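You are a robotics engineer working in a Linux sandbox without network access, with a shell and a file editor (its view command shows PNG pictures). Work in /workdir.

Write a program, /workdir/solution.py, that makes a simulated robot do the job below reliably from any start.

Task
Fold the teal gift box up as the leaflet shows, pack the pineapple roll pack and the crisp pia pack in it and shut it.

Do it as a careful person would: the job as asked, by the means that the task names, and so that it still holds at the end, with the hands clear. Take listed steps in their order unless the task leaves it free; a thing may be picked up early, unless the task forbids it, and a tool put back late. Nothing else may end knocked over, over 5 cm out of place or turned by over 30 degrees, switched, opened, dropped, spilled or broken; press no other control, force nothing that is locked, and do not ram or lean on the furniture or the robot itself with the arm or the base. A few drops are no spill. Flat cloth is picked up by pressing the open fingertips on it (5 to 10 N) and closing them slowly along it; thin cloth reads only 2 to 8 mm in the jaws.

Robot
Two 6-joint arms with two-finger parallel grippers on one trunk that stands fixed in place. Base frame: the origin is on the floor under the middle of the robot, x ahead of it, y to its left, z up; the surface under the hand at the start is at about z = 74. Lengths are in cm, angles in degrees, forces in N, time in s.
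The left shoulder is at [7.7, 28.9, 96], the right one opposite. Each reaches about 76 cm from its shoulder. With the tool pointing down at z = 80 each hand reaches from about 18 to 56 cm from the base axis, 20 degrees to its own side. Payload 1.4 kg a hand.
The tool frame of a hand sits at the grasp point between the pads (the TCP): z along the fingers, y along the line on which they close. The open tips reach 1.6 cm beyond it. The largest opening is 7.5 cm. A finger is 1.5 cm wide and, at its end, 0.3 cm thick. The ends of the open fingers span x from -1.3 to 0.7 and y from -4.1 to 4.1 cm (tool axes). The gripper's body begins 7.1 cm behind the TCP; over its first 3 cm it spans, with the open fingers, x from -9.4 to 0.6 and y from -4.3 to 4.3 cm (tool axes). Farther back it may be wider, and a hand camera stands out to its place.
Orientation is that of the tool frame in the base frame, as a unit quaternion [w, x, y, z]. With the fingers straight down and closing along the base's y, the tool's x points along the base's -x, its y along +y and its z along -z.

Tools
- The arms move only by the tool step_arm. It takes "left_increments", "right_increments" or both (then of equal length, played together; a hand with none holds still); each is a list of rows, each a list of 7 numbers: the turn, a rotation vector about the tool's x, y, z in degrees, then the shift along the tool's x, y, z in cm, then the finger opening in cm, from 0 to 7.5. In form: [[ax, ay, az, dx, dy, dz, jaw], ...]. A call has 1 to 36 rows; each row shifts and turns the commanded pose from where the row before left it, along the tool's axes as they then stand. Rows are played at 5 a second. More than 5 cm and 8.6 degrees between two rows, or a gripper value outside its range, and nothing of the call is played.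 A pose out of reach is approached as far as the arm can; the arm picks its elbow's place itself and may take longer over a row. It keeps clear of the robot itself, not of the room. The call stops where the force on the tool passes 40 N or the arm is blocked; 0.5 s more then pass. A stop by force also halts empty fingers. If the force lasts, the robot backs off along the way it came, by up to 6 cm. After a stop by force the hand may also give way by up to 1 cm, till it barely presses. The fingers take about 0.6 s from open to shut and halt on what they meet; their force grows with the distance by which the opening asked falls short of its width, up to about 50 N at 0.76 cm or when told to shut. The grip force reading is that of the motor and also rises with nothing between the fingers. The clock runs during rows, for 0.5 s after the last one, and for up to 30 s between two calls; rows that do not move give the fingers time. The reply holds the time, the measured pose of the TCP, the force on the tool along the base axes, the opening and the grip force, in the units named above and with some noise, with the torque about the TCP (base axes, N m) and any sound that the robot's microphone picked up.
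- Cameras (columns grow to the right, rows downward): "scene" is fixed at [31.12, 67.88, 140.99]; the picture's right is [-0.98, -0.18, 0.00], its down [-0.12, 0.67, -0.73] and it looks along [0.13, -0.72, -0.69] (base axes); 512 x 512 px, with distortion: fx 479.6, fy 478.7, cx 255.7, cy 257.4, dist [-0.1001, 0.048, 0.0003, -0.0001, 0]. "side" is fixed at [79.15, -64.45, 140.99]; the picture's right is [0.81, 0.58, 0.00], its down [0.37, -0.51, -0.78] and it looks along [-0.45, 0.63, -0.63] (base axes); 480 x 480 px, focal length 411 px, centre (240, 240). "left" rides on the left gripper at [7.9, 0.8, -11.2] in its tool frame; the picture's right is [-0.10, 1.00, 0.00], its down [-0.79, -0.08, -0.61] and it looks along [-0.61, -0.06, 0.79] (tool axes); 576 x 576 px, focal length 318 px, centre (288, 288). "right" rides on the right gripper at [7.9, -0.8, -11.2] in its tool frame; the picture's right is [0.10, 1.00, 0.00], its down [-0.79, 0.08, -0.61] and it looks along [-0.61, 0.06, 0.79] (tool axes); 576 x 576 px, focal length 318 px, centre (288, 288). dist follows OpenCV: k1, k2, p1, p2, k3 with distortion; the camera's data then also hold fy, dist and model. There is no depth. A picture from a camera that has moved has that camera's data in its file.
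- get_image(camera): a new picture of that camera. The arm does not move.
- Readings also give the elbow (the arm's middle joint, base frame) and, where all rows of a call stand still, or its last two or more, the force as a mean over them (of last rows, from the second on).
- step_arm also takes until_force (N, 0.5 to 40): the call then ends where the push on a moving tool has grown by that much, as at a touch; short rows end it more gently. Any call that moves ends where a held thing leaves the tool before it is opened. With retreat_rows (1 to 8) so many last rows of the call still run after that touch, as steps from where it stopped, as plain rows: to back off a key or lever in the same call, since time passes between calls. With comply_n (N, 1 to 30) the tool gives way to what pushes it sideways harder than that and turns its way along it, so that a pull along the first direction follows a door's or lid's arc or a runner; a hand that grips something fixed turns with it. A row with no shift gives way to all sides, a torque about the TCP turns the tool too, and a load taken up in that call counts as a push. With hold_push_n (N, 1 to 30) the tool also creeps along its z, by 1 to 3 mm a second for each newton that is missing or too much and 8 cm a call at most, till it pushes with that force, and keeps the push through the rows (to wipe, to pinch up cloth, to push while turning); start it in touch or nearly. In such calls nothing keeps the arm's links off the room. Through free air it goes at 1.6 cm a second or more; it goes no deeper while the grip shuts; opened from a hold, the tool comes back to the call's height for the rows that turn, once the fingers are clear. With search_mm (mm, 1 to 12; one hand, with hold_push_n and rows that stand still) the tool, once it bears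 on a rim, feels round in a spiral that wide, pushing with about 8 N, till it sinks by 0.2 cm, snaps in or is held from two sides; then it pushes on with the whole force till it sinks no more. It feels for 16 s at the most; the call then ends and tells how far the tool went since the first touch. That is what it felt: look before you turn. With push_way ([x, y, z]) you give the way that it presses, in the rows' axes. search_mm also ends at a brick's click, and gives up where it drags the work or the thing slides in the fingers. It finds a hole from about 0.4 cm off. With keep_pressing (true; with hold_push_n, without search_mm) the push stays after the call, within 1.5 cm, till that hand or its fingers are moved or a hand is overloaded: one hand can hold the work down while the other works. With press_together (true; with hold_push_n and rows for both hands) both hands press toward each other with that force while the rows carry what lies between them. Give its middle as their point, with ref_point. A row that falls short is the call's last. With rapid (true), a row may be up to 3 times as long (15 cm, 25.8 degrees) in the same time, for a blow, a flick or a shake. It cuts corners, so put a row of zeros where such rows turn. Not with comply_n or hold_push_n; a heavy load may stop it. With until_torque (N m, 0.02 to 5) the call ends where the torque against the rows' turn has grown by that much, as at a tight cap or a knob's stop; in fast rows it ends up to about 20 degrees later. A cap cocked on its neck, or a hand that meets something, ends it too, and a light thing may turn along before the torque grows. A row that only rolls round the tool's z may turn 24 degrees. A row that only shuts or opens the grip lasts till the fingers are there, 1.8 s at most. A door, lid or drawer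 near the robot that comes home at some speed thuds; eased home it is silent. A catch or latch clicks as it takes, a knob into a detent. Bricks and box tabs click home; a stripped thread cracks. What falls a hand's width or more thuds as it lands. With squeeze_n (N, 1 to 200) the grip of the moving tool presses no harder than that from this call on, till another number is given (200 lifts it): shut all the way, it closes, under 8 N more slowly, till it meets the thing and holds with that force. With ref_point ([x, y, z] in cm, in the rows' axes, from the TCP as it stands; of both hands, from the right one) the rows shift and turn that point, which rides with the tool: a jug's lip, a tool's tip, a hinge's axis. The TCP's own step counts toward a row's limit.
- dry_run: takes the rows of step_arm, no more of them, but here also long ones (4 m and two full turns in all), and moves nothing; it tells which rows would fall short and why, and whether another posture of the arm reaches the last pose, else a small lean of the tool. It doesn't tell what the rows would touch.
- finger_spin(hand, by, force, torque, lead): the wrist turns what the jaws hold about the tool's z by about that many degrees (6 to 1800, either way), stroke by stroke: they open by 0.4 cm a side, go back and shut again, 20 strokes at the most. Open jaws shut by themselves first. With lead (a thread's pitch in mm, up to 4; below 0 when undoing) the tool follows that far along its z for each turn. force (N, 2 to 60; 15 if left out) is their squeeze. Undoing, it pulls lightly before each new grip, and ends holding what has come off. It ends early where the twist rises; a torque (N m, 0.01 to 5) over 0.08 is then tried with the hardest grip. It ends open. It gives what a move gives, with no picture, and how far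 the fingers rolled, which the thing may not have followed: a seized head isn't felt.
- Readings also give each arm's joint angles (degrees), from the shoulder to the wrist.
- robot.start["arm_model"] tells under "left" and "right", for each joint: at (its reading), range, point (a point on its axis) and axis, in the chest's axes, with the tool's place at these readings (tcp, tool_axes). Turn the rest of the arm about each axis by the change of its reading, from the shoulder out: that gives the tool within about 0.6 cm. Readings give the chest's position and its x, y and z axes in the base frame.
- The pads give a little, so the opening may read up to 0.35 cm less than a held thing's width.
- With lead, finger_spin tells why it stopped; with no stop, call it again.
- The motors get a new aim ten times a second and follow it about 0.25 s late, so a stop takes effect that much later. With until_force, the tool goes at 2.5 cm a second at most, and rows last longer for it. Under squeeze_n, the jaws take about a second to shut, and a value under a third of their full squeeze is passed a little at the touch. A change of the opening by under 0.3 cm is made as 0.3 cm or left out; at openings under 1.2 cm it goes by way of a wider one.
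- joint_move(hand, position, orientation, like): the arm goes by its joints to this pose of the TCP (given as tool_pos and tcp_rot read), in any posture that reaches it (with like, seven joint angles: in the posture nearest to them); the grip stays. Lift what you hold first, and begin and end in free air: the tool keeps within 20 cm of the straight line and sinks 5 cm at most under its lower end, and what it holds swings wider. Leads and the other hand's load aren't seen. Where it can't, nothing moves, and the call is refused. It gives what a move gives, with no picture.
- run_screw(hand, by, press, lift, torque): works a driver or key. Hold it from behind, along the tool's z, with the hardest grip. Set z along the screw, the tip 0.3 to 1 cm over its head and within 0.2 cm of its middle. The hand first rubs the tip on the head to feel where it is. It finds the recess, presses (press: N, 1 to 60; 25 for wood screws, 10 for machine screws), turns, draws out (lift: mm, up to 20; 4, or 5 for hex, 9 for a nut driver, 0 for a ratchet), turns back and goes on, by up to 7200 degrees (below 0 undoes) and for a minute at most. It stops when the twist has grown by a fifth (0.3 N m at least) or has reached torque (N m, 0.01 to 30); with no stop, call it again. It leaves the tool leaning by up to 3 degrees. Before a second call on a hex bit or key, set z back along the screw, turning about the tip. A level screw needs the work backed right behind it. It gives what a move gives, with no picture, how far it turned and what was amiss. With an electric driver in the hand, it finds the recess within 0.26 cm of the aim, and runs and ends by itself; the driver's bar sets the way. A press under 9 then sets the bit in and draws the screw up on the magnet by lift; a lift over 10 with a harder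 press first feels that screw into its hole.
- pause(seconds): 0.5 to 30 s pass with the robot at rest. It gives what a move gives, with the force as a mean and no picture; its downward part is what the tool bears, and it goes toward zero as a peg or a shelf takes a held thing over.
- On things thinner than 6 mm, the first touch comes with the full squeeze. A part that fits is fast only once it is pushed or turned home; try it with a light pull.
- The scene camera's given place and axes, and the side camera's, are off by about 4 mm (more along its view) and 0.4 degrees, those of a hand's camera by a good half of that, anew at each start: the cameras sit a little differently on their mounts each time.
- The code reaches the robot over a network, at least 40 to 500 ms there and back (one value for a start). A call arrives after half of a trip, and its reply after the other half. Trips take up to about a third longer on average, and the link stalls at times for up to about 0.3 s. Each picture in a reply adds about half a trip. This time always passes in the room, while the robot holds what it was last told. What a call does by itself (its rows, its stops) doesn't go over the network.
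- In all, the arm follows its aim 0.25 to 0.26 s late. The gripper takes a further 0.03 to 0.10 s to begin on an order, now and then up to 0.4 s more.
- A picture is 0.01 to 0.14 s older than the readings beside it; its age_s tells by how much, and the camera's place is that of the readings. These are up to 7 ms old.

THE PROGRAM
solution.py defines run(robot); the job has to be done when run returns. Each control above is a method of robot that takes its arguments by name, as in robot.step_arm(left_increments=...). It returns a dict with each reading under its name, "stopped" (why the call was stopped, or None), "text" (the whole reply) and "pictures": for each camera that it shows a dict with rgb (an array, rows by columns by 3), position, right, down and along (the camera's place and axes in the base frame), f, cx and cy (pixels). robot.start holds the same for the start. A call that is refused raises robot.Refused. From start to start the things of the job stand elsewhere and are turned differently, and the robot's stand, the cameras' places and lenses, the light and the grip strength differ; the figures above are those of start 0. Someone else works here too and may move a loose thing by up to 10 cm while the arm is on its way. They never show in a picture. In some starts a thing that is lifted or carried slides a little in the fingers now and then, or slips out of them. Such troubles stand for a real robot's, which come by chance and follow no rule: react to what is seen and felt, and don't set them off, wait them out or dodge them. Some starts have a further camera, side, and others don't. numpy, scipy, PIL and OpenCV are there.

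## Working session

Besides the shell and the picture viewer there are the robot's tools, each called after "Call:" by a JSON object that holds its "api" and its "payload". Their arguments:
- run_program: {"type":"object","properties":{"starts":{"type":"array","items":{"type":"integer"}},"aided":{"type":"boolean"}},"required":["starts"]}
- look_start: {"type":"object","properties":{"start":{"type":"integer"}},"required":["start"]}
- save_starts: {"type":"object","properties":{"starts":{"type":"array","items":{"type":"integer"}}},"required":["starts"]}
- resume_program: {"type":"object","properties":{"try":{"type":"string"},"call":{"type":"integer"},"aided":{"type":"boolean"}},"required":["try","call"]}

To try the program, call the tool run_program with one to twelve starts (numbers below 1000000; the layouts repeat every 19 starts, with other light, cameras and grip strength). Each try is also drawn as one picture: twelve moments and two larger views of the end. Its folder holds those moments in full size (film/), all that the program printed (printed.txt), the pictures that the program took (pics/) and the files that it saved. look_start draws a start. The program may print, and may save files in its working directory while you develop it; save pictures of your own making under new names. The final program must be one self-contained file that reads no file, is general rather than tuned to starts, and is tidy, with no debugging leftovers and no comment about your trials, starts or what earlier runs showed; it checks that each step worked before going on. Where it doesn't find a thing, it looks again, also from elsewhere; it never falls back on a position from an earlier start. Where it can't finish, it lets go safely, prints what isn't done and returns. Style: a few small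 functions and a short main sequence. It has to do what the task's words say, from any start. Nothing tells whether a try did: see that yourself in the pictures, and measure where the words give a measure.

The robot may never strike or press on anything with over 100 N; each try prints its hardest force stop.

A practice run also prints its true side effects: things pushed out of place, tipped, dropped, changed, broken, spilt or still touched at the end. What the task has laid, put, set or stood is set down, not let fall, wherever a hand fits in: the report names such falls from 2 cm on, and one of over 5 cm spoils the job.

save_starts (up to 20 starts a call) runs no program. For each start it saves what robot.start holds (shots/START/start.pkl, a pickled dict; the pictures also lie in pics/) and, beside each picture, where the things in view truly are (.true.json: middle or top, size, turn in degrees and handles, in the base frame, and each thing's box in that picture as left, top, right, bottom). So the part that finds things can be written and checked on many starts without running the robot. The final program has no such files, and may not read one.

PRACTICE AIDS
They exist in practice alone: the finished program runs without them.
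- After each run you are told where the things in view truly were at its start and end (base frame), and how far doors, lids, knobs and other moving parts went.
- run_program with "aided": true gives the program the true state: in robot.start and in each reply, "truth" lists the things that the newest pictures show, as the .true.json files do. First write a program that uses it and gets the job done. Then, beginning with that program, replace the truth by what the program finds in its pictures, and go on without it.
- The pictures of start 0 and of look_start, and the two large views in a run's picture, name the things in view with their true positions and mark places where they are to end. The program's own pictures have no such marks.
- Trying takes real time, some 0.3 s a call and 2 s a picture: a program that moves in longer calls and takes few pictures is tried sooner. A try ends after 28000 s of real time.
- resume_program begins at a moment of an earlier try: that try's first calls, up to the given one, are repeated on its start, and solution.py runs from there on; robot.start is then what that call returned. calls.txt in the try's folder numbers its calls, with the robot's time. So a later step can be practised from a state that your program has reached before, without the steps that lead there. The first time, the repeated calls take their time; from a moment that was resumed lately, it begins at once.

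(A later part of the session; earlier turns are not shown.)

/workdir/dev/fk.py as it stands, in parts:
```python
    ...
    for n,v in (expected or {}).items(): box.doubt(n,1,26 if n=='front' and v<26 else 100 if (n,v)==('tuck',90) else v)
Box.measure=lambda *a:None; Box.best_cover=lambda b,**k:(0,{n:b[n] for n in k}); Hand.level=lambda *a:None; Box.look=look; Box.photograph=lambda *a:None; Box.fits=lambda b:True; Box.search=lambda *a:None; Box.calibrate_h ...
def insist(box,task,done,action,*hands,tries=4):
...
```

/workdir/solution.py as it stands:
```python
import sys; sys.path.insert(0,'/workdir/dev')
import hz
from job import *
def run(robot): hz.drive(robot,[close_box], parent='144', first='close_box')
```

```bash
cd /workdir; dev/ll 148 113 645 692; echo; dev/ll 149 119 700 740
```

```text
646 guide_tuck:689 L at [1.2 2 13.3] err [1.5 0.2 0.3] w 4.40/1.4 F [4 -1 3] gap 1.7
647 guide_tuck:691 L at [0.7 2 13.1] err [1 0.1 0.2] w 4.43/2.9 F [6 -1 2] gap 3.1
648 guide_tuck:691 L at [-0.1 2 12.9] err [0.2 0.1 -0.1] w 4.43/1.9 F [5 -2 2] gap 3.2
#649 guide_tuck:694 [43.6 0.7 5.7] d[-0.2 0.2 -0.3] q0.93 lid=28 LW=94 RW=95 tk=116/122
653 guide_tuck:689 L at [-0.4 2 12.4] err [1.7 0.2 2.1] w 4.40/1.0 F [1 0 0] gap 2.8
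! #653 guide_tuck:689 stopped in row 5 (left hand): the held thing left the tool; the commanded pose is now the measured one []
654 guide_tuck:689 R at [-5.5 -2 4.7] err [0 0.1 0.2] w 1.70/0.4 F [-2 -2 2] gap 0.7
655 guide_tuck:689 L at [-1.4 2 10.9] err [0.7 0.1 0.5] w 4.40/1.3 F [2 0 2] gap 1.0
656 guide_tuck:691 L at [-1.5 2 10.7] err [0.5 0 0.4] w 4.43/2.1 F [1 2 5] gap 3.4
657 guide_tuck:691 L at [-1.7 2 10.6] err [0.4 0 0.3] w 4.43/2.9 F [1 1 3] gap 3.8
#658 guide_tuck:694 [43.5 0.8 6.2] d[-0.3 0.2 0.2] q0.88 lid=47/43 LW=94 RW=95 tk=114/124
662 steady:649 R at [-5.4 -15.2 11.1] err [0.6 -0.2 0.1] w 2.40/0.1 F [0 1 -2] gap 1.1
663 back_up:637 R at [7.9 -0.7 3.5] err [-0.3 0.4 0.2] w 0.00/38.0 F [-8 -3 0] gap 0.8
664 back_up:638 R at [6.7 -1.1 3.1] err [0.4 0.1 -0.2] w 0.00/38.1 F [8 1 0] gap 0.9
#665 back_up:640 [43.2 0.6 5.2] d[-0.1 0.2 0.2] q0.86 lid=48 LW=94 RW=95 tk=114/123
669 guide_tuck:689 L at [-1.9 2 10.3] err [1.1 0 2.3] w 4.43/1.9 F [0 0 2] gap 3.7
! #669 guide_tuck:689 stopped in row 1 (left hand): the held thing left the tool; the commanded pose is now the measured one []
670 guide_tuck:689 R at [7.1 -0.9 3.1] err [0.4 0.1 -0.2] w 0.00/38.9 F [4 1 0] gap 0.9
671 guide_tuck:689 L at [-2.4 2 8.5] err [0.5 0 0.5] w 4.43/1.9 F [-2 1 5] gap 1.9
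672 guide_tuck:691 L at [-2.5 1.9 8.4] err [0.4 0 0.5] w 4.43/2.3 F [0 0 5] gap 2.3
673 guide_tuck:691 L at [-2.6 2 8.3] err [0.4 0 0.3] w 4.43/2.1 F [0 0 4] gap 3.4
#674 guide_tuck:694 [43.2 0.7 5.7] d[-0.1 0.3 0.7] q0.83 lid=63 LW=94 RW=95 tk=115/124
678 shut_lid:711 L at [-3.1 2 8] err [0.7 0.1 0.3] w 5.21/0.0 F [-3 0 2] gap 2.6
#679 shut_lid:712 [43.2 0.6 5.2] d[-0.1 0.2 0.2] q0.81 lid=71 LW=94 RW=95 tk=85/103
683 shut_lid:714 L at [-4.1 2.3 6.6] err [0.3 0.4 -0.4] w 5.99/0.0 F [-3 2 7] gap 3.9
684 shut_lid:715 L at [-4.5 2.2 6.6] err [-0.1 0.2 -0.3] w 5.99/0.0 F [-3 0 7] gap 3.6
686 shut_lid:717 L at [-4.5 2.1 13.7] err [0 0.1 -0.2] w 5.99/0.1 F [-1 -1 -2] gap 1.6
687 shut_lid:718 R at [7.4 -15.4 8] err [0.1 -0.4 -0.3] w 0.00/38.1 F [-1 0 -2] gap 1.8
688 withdraw:59 L at [-6.9 25.1 23.3] err [0.1 -0.1 0.3] w 7.51/0.0 F [0 0 -2] gap 0.8 R at [-11.5 -24.5 23.5] err [0 0.2 0.5] w 7.51/0.0 F [2 1 1] gap 1.0
#689 shut_lid:720 [43.2 0.6 4.8] d[-0.1 0.2 -0.2] q0.57 lid=106/91 LW=94 RW=95 tk=80/89
== end after call 692 t=1051.8

702 steady:649 R at [-5.6 -15.1 11.1] err [0.4 -0.2 0.1] w 2.42/0.1 F [-1 1 -2] gap 1.0
703 back_up:637 R at [8.2 -0.6 3.6] err [0.1 0.6 0.3] w 0.00/45.5 F [-8 -2 1] gap 0.7
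704 back_up:638 R at [7 -0.8 3] err [0.7 0.4 -0.3] w 0.00/45.3 F [9 2 -1] gap 1.0
705 back_up:639 R at [6.7 -1.4 3.3] err [0.4 -0.2 0] w 0.00/45.4 F [8 1 -1] gap 1.4
#706 back_up:640 [47.3 -2.1 -6.5] d[-0.6 0 -0.5] q0.91 lid=32 LW=99 RW=101 tk=115.
710 guide_tuck:689 L at [-1.8 2.1 11] err [0.2 0.1 0.7] w 4.30/3.8 F [1 1 5] gap 1.1
711 guide_tuck:691 L at [-1.9 2.1 10.7] err [0.1 0.1 0.3] w 4.30/3.6 F [-1 2 7] gap 2.6
712 guide_tuck:691 L at [-1.9 2 10.5] err [0.1 0 0.2] w 4.30/3.2 F [-6 4 5] gap 1.8
#713 guide_tuck:694 [47.6 -2.4 -8.8] d[-0.5 0 0.2] q0.89 lid=55/49 LW=99 RW=101 tk=120?/116
717 guide_tuck:689 L at [-2.7 2.3 8.5] err [0.3 0.3 0.6] w 4.30/3.5 F [-2 2 5] gap 2.0
718 guide_tuck:691 L at [-2.7 2.2 8.1] err [0.3 0.2 0.1] w 4.30/2.3 F [-2 2 6] gap 2.1
719 guide_tuck:691 L at [-2.7 2.2 7.9] err [0.2 0.1 0] w 4.30/2.2 F [-6 4 5] gap 1.5
#720 guide_tuck:694 [47.9 -2.4 -11.9] d[-0.6 0.1 1.1] q0.88 lid=71/67 LW=99 RW=101 tk=116?.
724 shut_lid:711 L at [-3.4 2.4 7.7] err [0.5 0.3 0] w 4.90/0.1 F [-3 0 2] gap 2.0
725 shut_lid:711 L at [-3.4 2.5 7.8] err [0.5 0.4 0] w 5.21/0.7 F [-4 1 2] gap 2.0
#726 shut_lid:712 [47.7 -2.5 -13.3] d[-0.6 0 -0.3] q0.85 lid=75 LW=99 RW=101 tk=96?/101
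730 shut_lid:714 L at [-4 2.5 6.5] err [0.5 0.4 -0.4] w 6.02/0.0 F [-5 1 6] gap 3.8
731 shut_lid:715 L at [-4.7 1.8 6.7] err [-0.4 -0.1 -0.2] w 5.98/0.1 F [4 0 6] gap 3.0
733 shut_lid:717 L at [-4.6 1.9 13.6] err [-0.2 -0.1 -0.4] w 6.02/0.1 F [0 0 -2] gap 1.9
734 shut_lid:718 R at [11.4 -13.1 8.5] err [0.2 -0.6 0.2] w 0.00/45.6 F [3 -1 0] gap 0.5
735 withdraw:59 L at [-19.9 23.9 23.2] err [-0.1 0.3 0.2] w 7.49/0.1 F [2 1 1] gap 0.5 R at [-8.5 -24.9 23.3] err [-0.2 0.1 0.3] w 7.49/0.2 F [3 -2 2] gap 0.8
#736 shut_lid:720 [47.6 -2.5 -13.8] d[-0.6 -0.1 0.2] q0.59 lid=106/91 LW=99 RW=101 tk=86.
== end after call 739 t=1205.9
```

```bash
cd /workdir; cp dev/job.py dev/job_148.py; timeout 560 dev/py dev/fk.py 18 15 10 3 | cut -c1-600; dev/harness
```

```text
import sys; sys.path.insert(0,'/workdir/dev')
import hz
from job import *
def run(robot): hz.drive(robot)multiprocessing.pool.RemoteTraceback: 
"""
Traceback (most recent call last):
  File "/workdir/dev/fk.py", line 57, in one
    try: f(box,*F.H.values())
         ~^^^^^^^^^^^^^^^^^^^
  File "/workdir/dev/job.py", line 724, in close_box
    insist(box, 'shut the lid', lambda: box['lid'] > 86, shut_lid, left, right, tries=3)
    ~~~~~~^^^^^^^^^^^^^^^^^^^^^^^^^^^^^^^^^^^^^^^^^^^^^^^^^^^^^^^^^^^^^^^^^^^^^^^^^^^^^^
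  File "/workdir/dev/fk.py", line 49, in insist
    action(box,*hands)
    ~~~~~~^^^^^^^^^^^^
  File "/workdir/dev/job.py", line 710, in shut_lid
    guide_tuck(box, hand, helper)
    ~~~~~~~~~~^^^^^^^^^^^^^^^^^^^
  File "/workdir/dev/job.py", line 683, in guide_tuck
    lid, tuck = catch_tuck(box, hand, helper)
                ~~~~~~~~~~^^^^^^^^^^^^^^^^^^^
  File "/workdir/dev/job.py", line 661, in catch_tuck
    box.measure('tuck', most=96)
    ~~~~~~~~~~~^^^^^^^^^^^^^^^^^
TypeError: <lambda>() got an unexpected keyword argument 'most'
"""

The above exception was the direct cause of the following exception:

Traceback (most recent call last):
  File "/workdir/dev/fk.py", line 62, in <module>
    Pool(2).starmap(one,[(n%19,n) for n in (map(int,sys.argv[1:]) if len(sys.argv)>1 else range(19))])
    ~~~~~~~~~~~~~~~^^^^^^^^^^^^^^^^^^^^^^^^^^^^^^^^^^^^^^^^^^^^^^^^^^^^^^^^^^^^^^^^^^^^^^^^^^^^^^^^^^^
TypeError: <lambda>() got an unexpected keyword argument 'most'
```

```bash
cd /workdir; sed -i 's/Box.measure=lambda \*a:None/Box.measure=lambda *a,**k:None/' dev/fk.py; timeout 560 dev/py dev/fk.py 18 15 10 3 | cut -c1-600; cat solution.py
```

```text
15 t=898 dq4 [-2, 1] {'bend_tuck:602 r off 0.1': 8.5, 'catch_tuck:671 r off 0.1': 8.2, 'catch_tuck:672 r off 0.1': 8.2}
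18 t=927 dq4 [-4, 2] {'bend_tuck:602 r off 0.1': 8.1, 'catch_tuck:671 r off 0.1': 7.7, 'catch_tuck:672 r off 0.1': 8.0}
10 t=898 dq4 [1, -1] {'bend_tuck:602 r off 0.1': 6.3, 'catch_tuck:671 r off 0.1': 5.9, 'catch_tuck:672 r off 0.1': 6.2}
3 t=894 dq4 [-2, -1] {'bend_tuck:602 r off 0.1': 7.0, 'catch_tuck:671 r off 0.1': 6.7, 'catch_tuck:672 r off 0.1': 6.9}
import sys; sys.path.insert(0,'/workdir/dev')
import hz
from job import *
def run(robot): hz.drive(robot)
```

Call:
{"api": "run_program", "payload": {"starts": [124,125,126,127,128,129,130,131,132,133,134,135], "aided": true}}

```text
start 124: the program ran to its end; ended at 1209 s after 745 calls; force stops 0; side effects: none; picture: runs/150_start124/film.png
truly, at the start (base frame, cm): teal gift box middle [32.6, 8.4, 74.1], turned -96.0 degrees; pineapple roll pack middle [23.6, 42.3, 74.9], turned 67.0 degrees; teal gift box inside top [33.0, 8.3, 74.3], turned -96.0 degrees; crisp pia pack middle [40.2, -23.1, 74.9], turned -176.0 degrees; teal gift box right wall top middle [31.0, -6.3, 74.1], turned to 0.0 degrees (shut 90.0, open 0.0); teal gift box left inner wall middle [34.6, 26.4, 74.1], turned to 0.0 degrees (shut 90.0, open 0.0); teal gift box right outer wall middle [31.4, -3.0, 74.1], turned to -0.0 degrees (shut 90.0, open 0.0); teal gift box left wall top middle [34.3, 23.0, 74.1], turned to 0.0 degrees (shut 90.0, open 0.0); teal gift box right front ear middle [22.7, -1.2, 74.1], turned to -0.0 degrees (shut 90.0, open 0.0); teal gift box right inner wall middle [30.6, -9.7, 74.1], turned to 0.0 degrees (shut 90.0, open 0.0); teal gift box left outer wall middle [33.9, 19.7, 74.1], turned to -0.0 degrees (shut 90.0, open 0.0); teal gift box left front ear middle [25.0, 19.9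, 74.1], turned to -0.0 degrees (shut 90.0, open 0.0); teal gift box right back ear middle [40.2, -3.2, 74.1], turned to 0.0 degrees (shut 90.0, open 0.0); teal gift box front wall middle [23.8, 9.3, 74.1], turned to 0.0 degrees (shut 90.0, open 0.0); teal gift box left back ear middle [42.6, 17.9, 74.1], turned to 0.0 degrees (shut 90.0, open 0.0); teal gift box back wall middle [41.5, 7.4, 74.1], turned to -0.0 degrees (shut 90.0, open 0.0)
truly, at the end (base frame, cm): teal gift box right wall top middle [42.7, -8.8, 80.3], turned to 83.6 degrees (shut 90.0, open 0.0); teal gift box left wall top middle [41.7, 7.2, 80.3], turned to 84.7 degrees (shut 90.0, open 0.0); teal gift box right outer wall middle [42.7, -9.1, 77.2], turned to 89.6 degrees (shut 90.0, open 0.0); teal gift box right lid wing middle [42.7, -7.9, 77.8], turned to 92.2 degrees (shut 90.0, open 0.0); teal gift box right inner wall middle [42.7, -8.4, 77.3], turned to 95.6 degrees (shut 90.0, open 0.0); teal gift box left outer wall middle [41.7, 7.5, 77.2], turned to 89.6 degrees (shut 90.0, open 0.0); teal gift box left lid wing middle [41.8, 6.3, 77.8], turned to 91.2 degrees (shut 90.0, open 0.0); teal gift box left inner wall middle [41.7, 6.8, 77.3], turned to 94.6 degrees (shut 90.0, open 0.0); teal gift box lid middle [42.2, -0.8, 80.0], turned to 91.0 degrees (shut 90.0, open 0.0); teal gift box front wall middle [36.3, -1.2, 77.2], turned to 89.2 degrees (shut 90.0, open 0.0); teal gift box back wall middle [48.0, -0.4, 77.2], turned to 91.2 degrees (shut 90.0, open 0.0); gift box leaflet middle [71.9, 10.0, 87.3], turned -90.0 degrees
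truly, parts that move: teal gift box right wall top turns from 90 (shut) to 0 (open) degrees: 0 at the start, 0 to 98.3 on the way, 83.6 at the end; teal gift box left inner wall turns from 90 (shut) to 0 (open) degrees: 0 at the start, 0 to 108.9 on the way, 94.6 at the end; teal gift box right outer wall turns from 90 (shut) to 0 (open) degrees: -0 at the start, -0.1 to 90.4 on the way, 89.6 at the end; teal gift box left wall top turns from 90 (shut) to 0 (open) degrees: 0 at the start, 0 to 98.8 on the way, 84.7 at the end; teal gift box right front ear turns from 90 (shut) to 0 (open) degrees: -0 at the start, -26.7 to 155.8 on the way, 89.5 at the end; teal gift box right inner wall turns from 90 (shut) to 0 (open) degrees: 0 at the start, 0 to 108.1 on the way, 95.6 at the end; teal gift box left outer wall turns from 90 (shut) to 0 (open) degrees: -0 at the start, -0.1 to 90.4 on the way, 89.6 at the end; teal gift box left front ear turns from 90 (shut) to 0 (open) degrees: -0 at the start, -26.4 to 152.3 on the way, 89.5 at the end

start 125: the program ran to its end; ended at 1122 s after 720 calls; force stops 0; side effects: none; picture: runs/150_start125/film.png
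truly, at the start (base frame, cm): teal gift box middle [33.3, 8.8, 74.1], turned -84.0 degrees; pineapple roll pack middle [29.5, 43.4, 74.9], turned 21.0 degrees; teal gift box inside top [33.7, 8.9, 74.3], turned -84.0 degrees; crisp pia pack middle [33.8, -28.7, 74.9], turned -17.0 degrees; teal gift box right front ear middle [25.7, -2.7, 74.1], turned to -0.0 degrees (shut 90.0, open 0.0); teal gift box right wall top middle [35.0, -5.9, 74.1], turned to 0.0 degrees (shut 90.0, open 0.0); teal gift box right inner wall middle [35.3, -9.2, 74.1], turned to 0.0 degrees (shut 90.0, open 0.0); teal gift box right outer wall middle [34.6, -2.5, 74.1], turned to -0.0 degrees (shut 90.0, open 0.0); teal gift box front wall middle [24.5, 7.8, 74.1], turned to 0.0 degrees (shut 90.0, open 0.0); teal gift box right back ear middle [43.3, -0.8, 74.1], turned to 0.0 degrees (shut 90.0, open 0.0); teal gift box back wall middle [42.2, 9.8, 74.1], turned to -0.0 degrees (shut 90.0, open 0.0); teal gift box left front ear middle [23.4, 18.4, 74.1], turned to -0.0 degrees (shut 90.0, open 0.0); teal gift box right lid wing middle [52.1, 1.4, 74.1], turned to 0.0 degrees (shut 90.0, open 0.0); teal gift box left outer wall middle [32.1, 20.2, 74.1], turned to -0.0 degrees (shut 90.0, open 0.0); teal gift box lid middle [51.0, 10.8, 74.1], turned to -0.0 degrees (shut 90.0, open 0.0); teal gift box left inner wall middle [31.3, 26.8, 74.1], turned to 0.0 degrees (shut 90.0, open 0.0)
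truly, at the end (base frame, cm): teal gift box left wall top middle [43.6, 8.2, 80.3], turned to 87.8 degrees (shut 90.0, open 0.0); teal gift box right wall top middle [43.5, -7.8, 80.3], turned to 81.2 degrees (shut 90.0, open 0.0); teal gift box left outer wall middle [43.6, 8.5, 77.2], turned to 89.5 degrees (shut 90.0, open 0.0); teal gift box right outer wall middle [43.5, -8.2, 77.2], turned to 89.6 degrees (shut 90.0, open 0.0); teal gift box left inner wall middle [43.6, 7.8, 77.3], turned to 91.5 degrees (shut 90.0, open 0.0); teal gift box left lid wing middle [43.6, 7.0, 77.8], turned to 100.6 degrees (shut 90.0, open 0.0); teal gift box right inner wall middle [43.5, -7.4, 77.4], turned to 98.1 degrees (shut 90.0, open 0.0); teal gift box lid middle [43.6, 0.2, 80.0], turned to 91.0 degrees (shut 90.0, open 0.0); teal gift box front wall middle [37.6, 0.2, 77.2], turned to 89.2 degrees (shut 90.0, open 0.0); teal gift box back wall middle [49.4, 0.2, 77.2], turned to 91.2 degrees (shut 90.0, open 0.0)
truly, parts that move: teal gift box right front ear turns from 90 (shut) to 0 (open) degrees: -0 at the start, -26.2 to 153.1 on the way, 89.5 at the end; teal gift box right wall top turns from 90 (shut) to 0 (open) degrees: 0 at the start, 0 to 99.1 on the way, 81.2 at the end; teal gift box right inner wall turns from 90 (shut) to 0 (open) degrees: 0 at the start, 0 to 99.5 on the way, 98.1 at the end; teal gift box right outer wall turns from 90 (shut) to 0 (open) degrees: -0 at the start, -0.1 to 90.4 on the way, 89.6 at the end; teal gift box front wall turns from 90 (shut) to 0 (open) degrees: 0 at the start, 0 to 147.4 on the way, 89.2 at the end; teal gift box right back ear turns from 90 (shut) to 0 (open) degrees: 0 at the start, -27.8 to 156.9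 on the way, 89.5 at the end; teal gift box back wall turns from 90 (shut) to 0 (open) degrees: -0 at the start, -0 to 148.1 on the way, 91.2 at the end; teal gift box left front ear turns from 90 (shut) to 0 (open) degrees: -0 at the start, -26.3 to 159.5 on the way, 89.5 at the end

start 126: the program ran to its end; ended at 1043 s after 704 calls; force stops 0; side effects: none; picture: runs/150_start126/film.png
truly, at the start (base frame, cm): teal gift box middle [32.6, -0.6, 74.1], turned -144.0 degrees; pineapple roll pack middle [53.4, 28.9, 74.9], turned -47.0 degrees; teal gift box inside top [32.8, -1.0, 74.3], turned -144.0 degrees; crisp pia pack middle [29.5, -30.9, 74.9], turned -66.0 degrees; teal gift box left front ear middle [36.0, 12.7, 74.1], turned to -0.0 degrees (shut 90.0, open 0.0); teal gift box front wall middle [27.4, 6.6, 74.1], turned to 0.0 degrees (shut 90.0, open 0.0); teal gift box left outer wall middle [41.8, 6.0, 74.1], turned to -0.0 degrees (shut 90.0, open 0.0); teal gift box left wall top middle [44.6, 8.0, 74.1], turned to 0.0 degrees (shut 90.0, open 0.0); teal gift box left inner wall middle [47.3, 9.9, 74.1], turned to 0.0 degrees (shut 90.0, open 0.0); teal gift box right outer wall middle [23.3, -7.3, 74.1], turned to -0.0 degrees (shut 90.0, open 0.0); teal gift box right front ear middle [18.8, 0.3, 74.1], turned to -0.0 degrees (shut 90.0, open 0.0); teal gift box right wall top middle [20.5, -9.3, 74.1], turned to -0.0 degrees (shut 90.0, open 0.0); teal gift box right back ear middle [29.1, -14.0, 74.1], turned to 0.0 degrees (shut 90.0, open 0.0); teal gift box right inner wall middle [17.8, -11.2, 74.1], turned to -0.0 degrees (shut 90.0, open 0.0); teal gift box back wall middle [37.8, -7.9, 74.1], turned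 to -0.0 degrees (shut 90.0, open 0.0); teal gift box left back ear middle [46.3, -1.6, 74.1], turned to 0.0 degrees (shut 90.0, open 0.0)
truly, at the end (base frame, cm): teal gift box left wall top middle [41.9, 7.8, 80.3], turned to 84.4 degrees (shut 90.0, open 0.0); teal gift box right wall top middle [43.5, -8.1, 80.3], turned to 88.0 degrees (shut 90.0, open 0.0); teal gift box left outer wall middle [41.8, 8.2, 77.2], turned to 89.6 degrees (shut 90.0, open 0.0); teal gift box left inner wall middle [41.9, 7.4, 77.3], turned to 94.9 degrees (shut 90.0, open 0.0); teal gift box right outer wall middle [43.5, -8.5, 77.2], turned to 89.5 degrees (shut 90.0, open 0.0); teal gift box right lid wing middle [43.4, -7.3, 77.8], turned to 91.0 degrees (shut 90.0, open 0.0); teal gift box right inner wall middle [43.4, -7.8, 77.3], turned to 91.3 degrees (shut 90.0, open 0.0); teal gift box lid middle [42.7, -0.2, 80.0], turned to 91.1 degrees (shut 90.0, open 0.0); teal gift box front wall middle [36.8, -0.8, 77.2], turned to 89.2 degrees (shut 90.0, open 0.0)
truly, parts that move: teal gift box left front ear turns from 90 (shut) to 0 (open) degrees: -0 at the start, -26.3 to 154.9 on the way, 89.5 at the end; teal gift box front wall turns from 90 (shut) to 0 (open) degrees: 0 at the start, 0 to 147.4 on the way, 89.2 at the end; teal gift box left outer wall turns from 90 (shut) to 0 (open) degrees: -0 at the start, -0.1 to 90.5 on the way, 89.6 at the end; teal gift box left wall top turns from 90 (shut) to 0 (open) degrees: 0 at the start, 0 to 98.6 on the way, 84.4 at the end; teal gift box left inner wall turns from 90 (shut) to 0 (open) degrees: 0 at the start, 0 to 109.2 on the way, 94.9 at the end; teal gift box right outer wall turns from 90 (shut) to 0 (open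) degrees: -0 at the start, -0.1 to 90.4 on the way, 89.5 at the end; teal gift box right front ear turns from 90 (shut) to 0 (open) degrees: -0 at the start, -26.4 to 154.8 on the way, 89.5 at the end; teal gift box right wall top turns from 90 (shut) to 0 (open) degrees: -0 at the start, -0 to 99.3 on the way, 88 at the end

start 127: the program ran to its end; ended at 998 s after 691 calls; force stops 0; side effects: none; picture: runs/150_start127/film.png
truly, at the start (base frame, cm): teal gift box middle [39.0, 6.1, 74.1], turned -84.0 degrees; pineapple roll pack middle [51.3, 38.8, 74.9], turned 54.0 degrees; teal gift box inside top [39.4, 6.1, 74.3], turned -84.0 degrees; crisp pia pack middle [45.7, -29.1, 74.9], turned -45.0 degrees; teal gift box left inner wall middle [37.1, 24.1, 74.1], turned to 0.0 degrees (shut 90.0, open 0.0); teal gift box left wall top middle [37.5, 20.8, 74.1], turned to 0.0 degrees (shut 90.0, open 0.0); teal gift box right inner wall middle [40.9, -11.9, 74.1], turned to 0.0 degrees (shut 90.0, open 0.0); teal gift box left outer wall middle [37.8, 17.4, 74.1], turned to -0.0 degrees (shut 90.0, open 0.0); teal gift box right wall top middle [40.5, -8.6, 74.1], turned to 0.0 degrees (shut 90.0, open 0.0); teal gift box left front ear middle [29.1, 15.8, 74.1], turned to -0.0 degrees (shut 90.0, open 0.0)
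truly, at the end (base frame, cm): teal gift box right wall top middle [43.3, -7.9, 80.3], turned to 88.1 degrees (shut 90.0, open 0.0); teal gift box left wall top middle [42.7, 8.1, 80.3], turned to 89.7 degrees (shut 90.0, open 0.0); teal gift box right outer wall middle [43.3, -8.3, 77.2], turned to 89.5 degrees (shut 90.0, open 0.0); teal gift box left outer wall middle [42.7, 8.4, 77.2], turned to 89.5 degrees (shut 90.0, open 0.0); teal gift box right inner wall middle [43.3, -7.6, 77.3], turned to 91.2 degrees (shut 90.0, open 0.0); teal gift box left inner wall middle [42.7, 7.7, 77.3], turned to 89.7 degrees (shut 90.0, open 0.0); teal gift box right lid wing middle [43.3, -6.9, 77.8], turned to 96.2 degrees (shut 90.0, open 0.0); teal gift box left lid wing middle [42.7, 7.1, 77.8], turned to 95.4 degrees (shut 90.0, open 0.0); teal gift box lid middle [43.0, 0.1, 80.0], turned to 91.2 degrees (shut 90.0, open 0.0); teal gift box front wall middle [37.1, -0.2, 77.2], turned to 89.3 degrees (shut 90.0, open 0.0); teal gift box back wall middle [48.8, 0.3, 77.2], turned to 91.1 degrees (shut 90.0, open 0.0)
truly, parts that move: teal gift box left inner wall turns from 90 (shut) to 0 (open) degrees: 0 at the start, 0 to 109.9 on the way, 89.7 at the end; teal gift box left wall top turns from 90 (shut) to 0 (open) degrees: 0 at the start, 0 to 98.9 on the way, 89.7 at the end; teal gift box right inner wall turns from 90 (shut) to 0 (open) degrees: 0 at the start, 0 to 107.4 on the way, 91.2 at the end; teal gift box left outer wall turns from 90 (shut) to 0 (open) degrees: -0 at the start, -0.1 to 90.4 on the way, 89.5 at the end; teal gift box right wall top turns from 90 (shut) to 0 (open) degrees: 0 at the start, 0 to 98.3 on the way, 88.1 at the end; teal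 gift box left front ear turns from 90 (shut) to 0 (open) degrees: -0 at the start, -23.4 to 155.3 on the way, 89.5 at the end; teal gift box left back ear turns from 90 (shut) to 0 (open) degrees: 0 at the start, -26.7 to 158.3 on the way, 89.5 at the end; teal gift box front wall turns from 90 (shut) to 0 (open) degrees: 0 at the start, 0 to 146.4 on the way, 89.3 at the end

start 128: the program ran to its end; ended at 1101 s after 696 calls; force stops 0; side effects: none; picture: runs/150_start128/film.png
truly, at the start (base frame, cm): teal gift box middle [43.9, 5.6, 74.1], turned -108.0 degrees; pineapple roll pack middle [61.5, 30.3, 74.9], turned -22.0 degrees; teal gift box inside top [44.3, 5.5, 74.3], turned -108.0 degrees; crisp pia pack middle [43.2, -22.9, 74.9], turned 22.0 degrees; teal gift box left front ear middle [38.8, 18.5, 74.1], turned to -0.0 degrees (shut 90.0, open 0.0); teal gift box left inner wall middle [49.5, 22.9, 74.1], turned to 0.0 degrees (shut 90.0, open 0.0); teal gift box right inner wall middle [38.2, -11.6, 74.1], turned to 0.0 degrees (shut 90.0, open 0.0); teal gift box left wall top middle [48.5, 19.7, 74.1], turned to 0.0 degrees (shut 90.0, open 0.0)
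truly, at the end (base frame, cm): teal gift box left wall top middle [41.8, 7.9, 80.3], turned to 87.4 degrees (shut 90.0, open 0.0); teal gift box right wall top middle [43.3, -8.0, 80.3], turned to 89.9 degrees (shut 90.0, open 0.0); teal gift box left outer wall middle [41.8, 8.3, 77.2], turned to 89.6 degrees (shut 90.0, open 0.0); teal gift box right outer wall middle [43.3, -8.4, 77.2], turned to 89.5 degrees (shut 90.0, open 0.0); teal gift box left lid wing middle [41.9, 7.1, 77.8], turned to 91.8 degrees (shut 90.0, open 0.0); teal gift box left inner wall middle [41.9, 7.6, 77.3], turned to 91.9 degrees (shut 90.0, open 0.0); teal gift box right lid wing middle [43.2, -7.1, 77.8], turned to 94.1 degrees (shut 90.0, open 0.0); teal gift box right inner wall middle [43.3, -7.7, 77.3], turned to 89.4 degrees (shut 90.0, open 0.0); teal gift box lid middle [42.6, 0.0, 80.0], turned to 91.1 degrees (shut 90.0, open 0.0); teal gift box front wall middle [36.6, -0.6, 77.2], turned to 89.2 degrees (shut 90.0, open 0.0)
truly, parts that move: teal gift box left front ear turns from 90 (shut) to 0 (open) degrees: -0 at the start, -25.9 to 153 on the way, 89.5 at the end; teal gift box left inner wall turns from 90 (shut) to 0 (open) degrees: 0 at the start, 0 to 108 on the way, 91.9 at the end; teal gift box right inner wall turns from 90 (shut) to 0 (open) degrees: 0 at the start, 0 to 104.3 on the way, 89.4 at the end; teal gift box left wall top turns from 90 (shut) to 0 (open) degrees: 0 at the start, 0 to 98.1 on the way, 87.4 at the end; teal gift box left outer wall turns from 90 (shut) to 0 (open) degrees: -0 at the start, -0.1 to 90.4 on the way, 89.6 at the end; teal gift box front wall turns from 90 (shut) to 0 (open) degrees: 0 at the start, 0 to 147.3 on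 the way, 89.2 at the end; teal gift box right wall top turns from 90 (shut) to 0 (open) degrees: 0 at the start, 0 to 98.9 on the way, 89.9 at the end; teal gift box right outer wall turns from 90 (shut) to 0 (open) degrees: -0 at the start, -0.1 to 90.4 on the way, 89.5 at the end

start 129: the program ran to its end; ended at 1058 s after 749 calls; force stops 0; side effects: none; picture: runs/150_start129/film.png
truly, at the start (base frame, cm): teal gift box middle [29.5, -0.8, 74.1], turned -122.0 degrees; pineapple roll pack middle [26.5, 34.2, 74.9], turned 0.0 degrees; teal gift box inside top [29.8, -1.0, 74.3], turned -122.0 degrees; crisp pia pack middle [37.0, -29.8, 74.9], turned -163.0 degrees; teal gift box left inner wall middle [39.0, 14.6, 74.1], turned to 0.0 degrees (shut 90.0, open 0.0); teal gift box left wall top middle [37.3, 11.8, 74.1], turned to 0.0 degrees (shut 90.0, open 0.0); teal gift box left outer wall middle [35.5, 8.9, 74.1], turned to -0.0 degrees (shut 90.0, open 0.0); teal gift box left front ear middle [27.6, 12.9, 74.1], turned to -0.0 degrees (shut 90.0, open 0.0); teal gift box left back ear middle [42.6, 3.6, 74.1], turned to 0.0 degrees (shut 90.0, open 0.0); teal gift box front wall middle [21.9, 3.9, 74.1], turned to 0.0 degrees (shut 90.0, open 0.0); teal gift box back wall middle [37.1, -5.5, 74.1], turned to -0.0 degrees (shut 90.0, open 0.0); teal gift box left lid wing middle [49.6, -2.2, 74.1], turned to 0.0 degrees (shut 90.0, open 0.0); teal gift box lid middle [44.6, -10.2, 74.1], turned to -0.0 degrees (shut 90.0, open 0.0); teal gift box right front ear middle [16.4, -5.2, 74.1], turned to -0.0 degrees (shut 90.0, open 0.0); teal gift box right outer wall middle [23.5, -10.5, 74.1], turned to -0.0 degrees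 (shut 90.0, open 0.0); teal gift box right back ear middle [31.4, -14.5, 74.1], turned to 0.0 degrees (shut 90.0, open 0.0)
truly, at the end (base frame, cm): teal gift box right wall top middle [42.6, -7.7, 80.3], turned to 90.0 degrees (shut 90.0, open 0.0); teal gift box left wall top middle [41.5, 8.3, 80.3], turned to 86.2 degrees (shut 90.0, open 0.0); teal gift box right outer wall middle [42.6, -8.0, 77.2], turned to 89.5 degrees (shut 90.0, open 0.0); teal gift box left outer wall middle [41.4, 8.6, 77.2], turned to 89.6 degrees (shut 90.0, open 0.0); teal gift box right lid wing middle [42.5, -6.8, 77.8], turned to 92.0 degrees (shut 90.0, open 0.0); teal gift box right inner wall middle [42.6, -7.3, 77.3], turned to 89.4 degrees (shut 90.0, open 0.0); teal gift box left inner wall middle [41.5, 7.9, 77.3], turned to 93.1 degrees (shut 90.0, open 0.0); teal gift box left lid wing middle [41.5, 7.4, 77.8], turned to 92.3 degrees (shut 90.0, open 0.0); teal gift box lid middle [42.1, 0.3, 80.0], turned to 91.0 degrees (shut 90.0, open 0.0); teal gift box front wall middle [36.1, -0.1, 77.2], turned to 89.2 degrees (shut 90.0, open 0.0); teal gift box back wall middle [47.8, 0.7, 77.2], turned to 91.2 degrees (shut 90.0, open 0.0)
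truly, parts that move: teal gift box left inner wall turns from 90 (shut) to 0 (open) degrees: 0 at the start, 0 to 93.9 on the way, 93.1 at the end; teal gift box left wall top turns from 90 (shut) to 0 (open) degrees: 0 at the start, 0 to 98.5 on the way, 86.2 at the end; teal gift box left outer wall turns from 90 (shut) to 0 (open) degrees: -0 at the start, -0.5 to 90.4 on the way, 89.6 at the end; teal gift box left front ear turns from 90 (shut) to 0 (open) degrees: -0 at the start, -24.4 to 155.9 on the way, 89.5 at the end; teal gift box left back ear turns from 90 (shut) to 0 (open) degrees: 0 at the start, -25.5 to 159 on the way, 89.7 at the end; teal gift box front wall turns from 90 (shut) to 0 (open) degrees: 0 at the start, 0 to 146.7 on the way, 89.2 at the end; teal gift box back wall turns from 90 (shut) to 0 (open) degrees: -0 at the start, -0 to 146.8 on the way, 91.2 at the end; teal gift box left lid wing turns from 90 (shut) to 0 (open) degrees: 0 at the start, 0 to 172 on the way, 92.3 at the end

start 130: the program ran to its end; ended at 1098 s after 703 calls; force stops 0; side effects: none; picture: runs/150_start130/film.png
truly, at the start (base frame, cm): teal gift box middle [29.3, 4.9, 74.1], turned -99.0 degrees; pineapple roll pack middle [49.7, 23.1, 74.9], turned 147.0 degrees; teal gift box inside top [29.7, 4.9, 74.3], turned -99.0 degrees; crisp pia pack middle [43.3, -23.2, 74.9], turned 15.0 degrees; teal gift box left wall top middle [31.5, 19.6, 74.1], turned to 0.0 degrees (shut 90.0, open 0.0); teal gift box left outer wall middle [31.0, 16.2, 74.1], turned to -0.0 degrees (shut 90.0, open 0.0); teal gift box left inner wall middle [32.0, 22.8, 74.1], turned to 0.0 degrees (shut 90.0, open 0.0); teal gift box left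 back ear middle [39.6, 14.1, 74.1], turned to 0.0 degrees (shut 90.0, open 0.0); teal gift box left front ear middle [22.2, 16.7, 74.1], turned to -0.0 degrees (shut 90.0, open 0.0); teal gift box back wall middle [38.2, 3.6, 74.1], turned to -0.0 degrees (shut 90.0, open 0.0); teal gift box left lid wing middle [48.4, 11.6, 74.1], turned to 0.0 degrees (shut 90.0, open 0.0); teal gift box right inner wall middle [26.6, -13.0, 74.1], turned to 0.0 degrees (shut 90.0, open 0.0); teal gift box right wall top middle [27.1, -9.7, 74.1], turned to 0.0 degrees (shut 90.0, open 0.0); teal gift box right outer wall middle [27.6, -6.3, 74.1], turned to -0.0 degrees (shut 90.0, open 0.0); teal gift box right back ear middle [36.5, -6.9, 74.1], turned to 0.0 degrees (shut 90.0, open 0.0); teal gift box front wall middle [20.5, 6.3, 74.1], turned to 0.0 degrees (shut 90.0, open 0.0)
truly, at the end (base frame, cm): teal gift box right wall top middle [43.5, -9.0, 80.3], turned to 87.3 degrees (shut 90.0, open 0.0); teal gift box left wall top middle [43.8, 7.1, 80.3], turned to 89.1 degrees (shut 90.0, open 0.0); teal gift box right outer wall middle [43.5, -9.3, 77.2], turned to 89.6 degrees (shut 90.0, open 0.0); teal gift box right inner wall middle [43.5, -8.6, 77.3], turned to 92.1 degrees (shut 90.0, open 0.0); teal gift box right lid wing middle [43.6, -7.9, 77.8], turned to 96.2 degrees (shut 90.0, open 0.0); teal gift box left outer wall middle [43.8, 7.4, 77.2], turned to 89.5 degrees (shut 90.0, open 0.0); teal gift box left lid wing middle [43.8, 6.1, 77.8], turned to 93.0 degrees (shut 90.0, open 0.0); teal gift box left inner wall middle [43.8, 6.7, 77.3], turned to 90.3 degrees (shut 90.0, open 0.0); teal gift box lid middle [43.7, -1.0, 80.0], turned to 91.0 degrees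 (shut 90.0, open 0.0); teal gift box front wall middle [37.7, -0.9, 77.2], turned to 89.2 degrees (shut 90.0, open 0.0); gift box leaflet middle [69.8, 16.4, 87.3], turned -85.0 degrees
truly, parts that move: teal gift box left wall top turns from 90 (shut) to 0 (open) degrees: 0 at the start, 0 to 98.1 on the way, 89.1 at the end; teal gift box left outer wall turns from 90 (shut) to 0 (open) degrees: -0 at the start, -0.1 to 90.4 on the way, 89.5 at the end; teal gift box left inner wall turns from 90 (shut) to 0 (open) degrees: 0 at the start, 0 to 107.1 on the way, 90.3 at the end; teal gift box left back ear turns from 90 (shut) to 0 (open) degrees: 0 at the start, -24.9 to 157.9 on the way, 89.5 at the end; teal gift box left front ear turns from 90 (shut) to 0 (open) degrees: -0 at the start, -27.1 to 158 on the way, 89.5 at the end; teal gift box back wall turns from 90 (shut) to 0 (open) degrees: -0 at the start, -0 to 146.6 on the way, 91.2 at the end; teal gift box left lid wing turns from 90 (shut) to 0 (open) degrees: 0 at the start, 0 to 171.2 on the way, 93 at the end; teal gift box right inner wall turns from 90 (shut) to 0 (open) degrees: 0 at the start, 0 to 106.7 on the way, 92.1 at the end

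start 131: the program ran to its end; ended at 1156 s after 715 calls; force stops 0; side effects: none; picture: runs/150_start131/film.png
truly, at the start (base frame, cm): teal gift box middle [28.4, 9.0, 74.1], turned -111.0 degrees; pineapple roll pack middle [35.7, 41.0, 74.9], turned -96.0 degrees; teal gift box inside top [28.7, 8.9, 74.3], turned -111.0 degrees; crisp pia pack middle [52.5, -18.6, 74.9], turned -82.0 degrees; teal gift box left wall top middle [33.7, 22.8, 74.1], turned to 0.0 degrees (shut 90.0, open 0.0); teal gift box left inner wall middle [34.9, 26.0, 74.1], turned to 0.0 degrees (shut 90.0, open 0.0); teal gift box left outer wall middle [32.5, 19.7, 74.1], turned to -0.0 degrees (shut 90.0, open 0.0); teal gift box left front ear middle [23.9, 22.1, 74.1], turned to -0.0 degrees (shut 90.0, open 0.0); teal gift box left back ear middle [40.4, 15.8, 74.1], turned to 0.0 degrees (shut 90.0, open 0.0); teal gift box front wall middle [20.0, 12.3, 74.1], turned to 0.0 degrees (shut 90.0, open 0.0); teal gift box back wall middle [36.7, 5.8, 74.1], turned to -0.0 degrees (shut 90.0, open 0.0); teal gift box left lid wing middle [48.4, 11.5, 74.1], turned to 0.0 degrees (shut 90.0, open 0.0); teal gift box lid middle [44.9, 2.7, 74.1], turned to -0.0 degrees (shut 90.0, open 0.0); teal gift box right front ear middle [16.3, 2.3, 74.1], turned to -0.0 degrees (shut 90.0, open 0.0); teal gift box right outer wall middle [24.3, -1.6, 74.1], turned to -0.0 degrees (shut 90.0, open 0.0); teal gift box right back ear middle [32.8, -4.0, 74.1], turned to 0.0 degrees (shut 90.0, open 0.0)
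truly, at the end (base frame, cm): teal gift box right wall top middle [42.5, -9.1, 80.3], turned to 88.1 degrees (shut 90.0, open 0.0); teal gift box left wall top middle [41.8, 6.9, 80.3], turned to 87.3 degrees (shut 90.0, open 0.0); teal gift box right outer wall middle [42.5, -9.5, 77.2], turned to 89.5 degrees (shut 90.0, open 0.0); teal gift box right inner wall middle [42.5, -8.7, 77.3], turned to 91.2 degrees (shut 90.0, open 0.0); teal gift box right lid wing middle [42.5, -8.1, 77.8], turned to 96.1 degrees (shut 90.0, open 0.0); teal gift box left outer wall middle [41.8, 7.2, 77.2], turned to 89.6 degrees (shut 90.0, open 0.0); teal gift box left inner wall middle [41.9, 6.5, 77.3], turned to 92.0 degrees (shut 90.0, open 0.0); teal gift box left lid wing middle [41.9, 6.0, 77.8], turned to 92.1 degrees (shut 90.0, open 0.0); teal gift box lid middle [42.2, -1.1, 80.0], turned to 91.0 degrees (shut 90.0, open 0.0); teal gift box front wall middle [36.2, -1.3, 77.2], turned to 89.2 degrees (shut 90.0, open 0.0); teal gift box back wall middle [48.0, -0.9, 77.2], turned to 91.2 degrees (shut 90.0, open 0.0)
truly, parts that move: teal gift box left wall top turns from 90 (shut) to 0 (open) degrees: 0 at the start, -0.2 to 98.1 on the way, 87.3 at the end; teal gift box left inner wall turns from 90 (shut) to 0 (open) degrees: 0 at the start, 0 to 110.2 on the way, 92 at the end; teal gift box left outer wall turns from 90 (shut) to 0 (open) degrees: -0 at the start, -0 to 90.4 on the way, 89.6 at the end; teal gift box left front ear turns from 90 (shut) to 0 (open) degrees: -0 at the start, -26.2 to 153.6 on the way, 89.5 at the end; teal gift box left back ear turns from 90 (shut) to 0 (open) degrees: 0 at the start, -22.6 to 160.7 on the way, 89.5 at the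 end; teal gift box front wall turns from 90 (shut) to 0 (open) degrees: 0 at the start, 0 to 147.2 on the way, 89.2 at the end; teal gift box back wall turns from 90 (shut) to 0 (open) degrees: -0 at the start, -0 to 145.8 on the way, 91.2 at the end; teal gift box left lid wing turns from 90 (shut) to 0 (open) degrees: 0 at the start, 0 to 170.9 on the way, 92.1 at the end

start 132: the program ran to its end; ended at 1182 s after 706 calls; force stops 0; side effects: none; picture: runs/150_start132/film.png
truly, at the start (base frame, cm): teal gift box middle [28.0, 8.9, 74.1], turned -68.0 degrees; pineapple roll pack middle [30.9, 32.3, 74.9], turned 137.0 degrees; teal gift box inside top [28.4, 9.1, 74.3], turned -68.0 degrees; crisp pia pack middle [21.3, -30.7, 74.9], turned 106.0 degrees; teal gift box right front ear middle [23.9, -4.2, 74.1], turned to -0.0 degrees (shut 90.0, open 0.0); teal gift box right wall top middle [33.6, -4.7, 74.1], turned to 0.0 degrees (shut 90.0, open 0.0); teal gift box right outer wall middle [32.4, -1.6, 74.1], turned to -0.0 degrees (shut 90.0, open 0.0); teal gift box right inner wall middle [34.9, -7.8, 74.1], turned to 0.0 degrees (shut 90.0, open 0.0); teal gift box left back ear middle [32.1, 22.1, 74.1], turned to 0.0 degrees (shut 90.0, open 0.0); teal gift box left outer wall middle [23.6, 19.5, 74.1], turned to -0.0 degrees (shut 90.0, open 0.0); teal gift box back wall middle [36.3, 12.4, 74.1], turned to -0.0 degrees (shut 90.0, open 0.0); teal gift box left wall top middle [22.4, 22.6, 74.1], turned to 0.0 degrees (shut 90.0, open 0.0); teal gift box front wall middle [19.8, 5.5, 74.1], turned to 0.0 degrees (shut 90.0, open 0.0); teal gift box left inner wall middle [21.1, 25.7, 74.1], turned to 0.0 degrees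 (shut 90.0, open 0.0); teal gift box left front ear middle [15.8, 15.4, 74.1], turned to -0.0 degrees (shut 90.0, open 0.0); teal gift box left lid wing middle [40.9, 24.5, 74.1], turned to 0.0 degrees (shut 90.0, open 0.0)
truly, at the end (base frame, cm): teal gift box right wall top middle [44.3, -9.1, 80.3], turned to 88.6 degrees (shut 90.0, open 0.0); teal gift box left wall top middle [43.8, 7.0, 80.3], turned to 86.8 degrees (shut 90.0, open 0.0); teal gift box right outer wall middle [44.3, -9.4, 77.2], turned to 89.5 degrees (shut 90.0, open 0.0); teal gift box right lid wing middle [44.3, -8.1, 77.8], turned to 94.1 degrees (shut 90.0, open 0.0); teal gift box right inner wall middle [44.2, -8.7, 77.3], turned to 90.8 degrees (shut 90.0, open 0.0); teal gift box left outer wall middle [43.8, 7.3, 77.2], turned to 89.6 degrees (shut 90.0, open 0.0); teal gift box left inner wall middle [43.8, 6.6, 77.3], turned to 92.5 degrees (shut 90.0, open 0.0); teal gift box lid middle [44.1, -1.1, 80.0], turned to 91.1 degrees (shut 90.0, open 0.0); teal gift box front wall middle [38.1, -1.2, 77.2], turned to 89.2 degrees (shut 90.0, open 0.0)
truly, parts that move: teal gift box right front ear turns from 90 (shut) to 0 (open) degrees: -0 at the start, -27.1 to 157.9 on the way, 89.5 at the end; teal gift box right wall top turns from 90 (shut) to 0 (open) degrees: 0 at the start, 0 to 98.8 on the way, 88.6 at the end; teal gift box right outer wall turns from 90 (shut) to 0 (open) degrees: -0 at the start, -0.1 to 90.4 on the way, 89.5 at the end; teal gift box right inner wall turns from 90 (shut) to 0 (open) degrees: 0 at the start, 0 to 101.6 on the way, 90.8 at the end; teal gift box left back ear turns from 90 (shut) to 0 (open) degrees: 0 at the start, -24.5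 to 155.8 on the way, 89.5 at the end; teal gift box left outer wall turns from 90 (shut) to 0 (open) degrees: -0 at the start, -0.1 to 90.4 on the way, 89.6 at the end; teal gift box back wall turns from 90 (shut) to 0 (open) degrees: -0 at the start, -0 to 146.5 on the way, 91.3 at the end; teal gift box left wall top turns from 90 (shut) to 0 (open) degrees: 0 at the start, 0 to 98.4 on the way, 86.8 at the end

start 133: the program ran to its end; ended at 1044 s after 680 calls; force stops 0; side effects: none; picture: runs/150_start133/film.png
truly, at the start (base frame, cm): teal gift box middle [40.6, -2.6, 74.1], turned -77.0 degrees; pineapple roll pack middle [43.1, 26.3, 74.9], turned -55.0 degrees; teal gift box inside top [41.0, -2.5, 74.3], turned -77.0 degrees; crisp pia pack middle [38.5, -33.0, 74.9], turned 35.0 degrees; teal gift box left inner wall middle [36.6, 15.0, 74.1], turned to 0.0 degrees (shut 90.0, open 0.0); teal gift box left wall top middle [37.3, 11.8, 74.1], turned to 0.0 degrees (shut 90.0, open 0.0); teal gift box left outer wall middle [38.1, 8.5, 74.1], turned to -0.0 degrees (shut 90.0, open 0.0); teal gift box left front ear middle [29.7, 5.8, 74.1], turned to -0.0 degrees (shut 90.0, open 0.0); teal gift box left back ear middle [46.9, 9.7, 74.1], turned to 0.0 degrees (shut 90.0, open 0.0); teal gift box right front ear middle [34.4, -14.9, 74.1], turned to -0.0 degrees (shut 90.0, open 0.0); teal gift box front wall middle [31.9, -4.6, 74.1], turned to 0.0 degrees (shut 90.0, open 0.0); teal gift box right outer wall middle [43.1, -13.7, 74.1], turned to -0.0 degrees (shut 90.0, open 0.0); teal gift box right wall top middle [43.9, -17.0, 74.1], turned to 0.0 degrees (shut 90.0, open 0.0); teal gift box right inner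 wall middle [44.6, -20.3, 74.1], turned to 0.0 degrees (shut 90.0, open 0.0); teal gift box left lid wing middle [55.9, 10.6, 74.1], turned to 0.0 degrees (shut 90.0, open 0.0); teal gift box back wall middle [49.4, -0.6, 74.1], turned to -0.0 degrees (shut 90.0, open 0.0)
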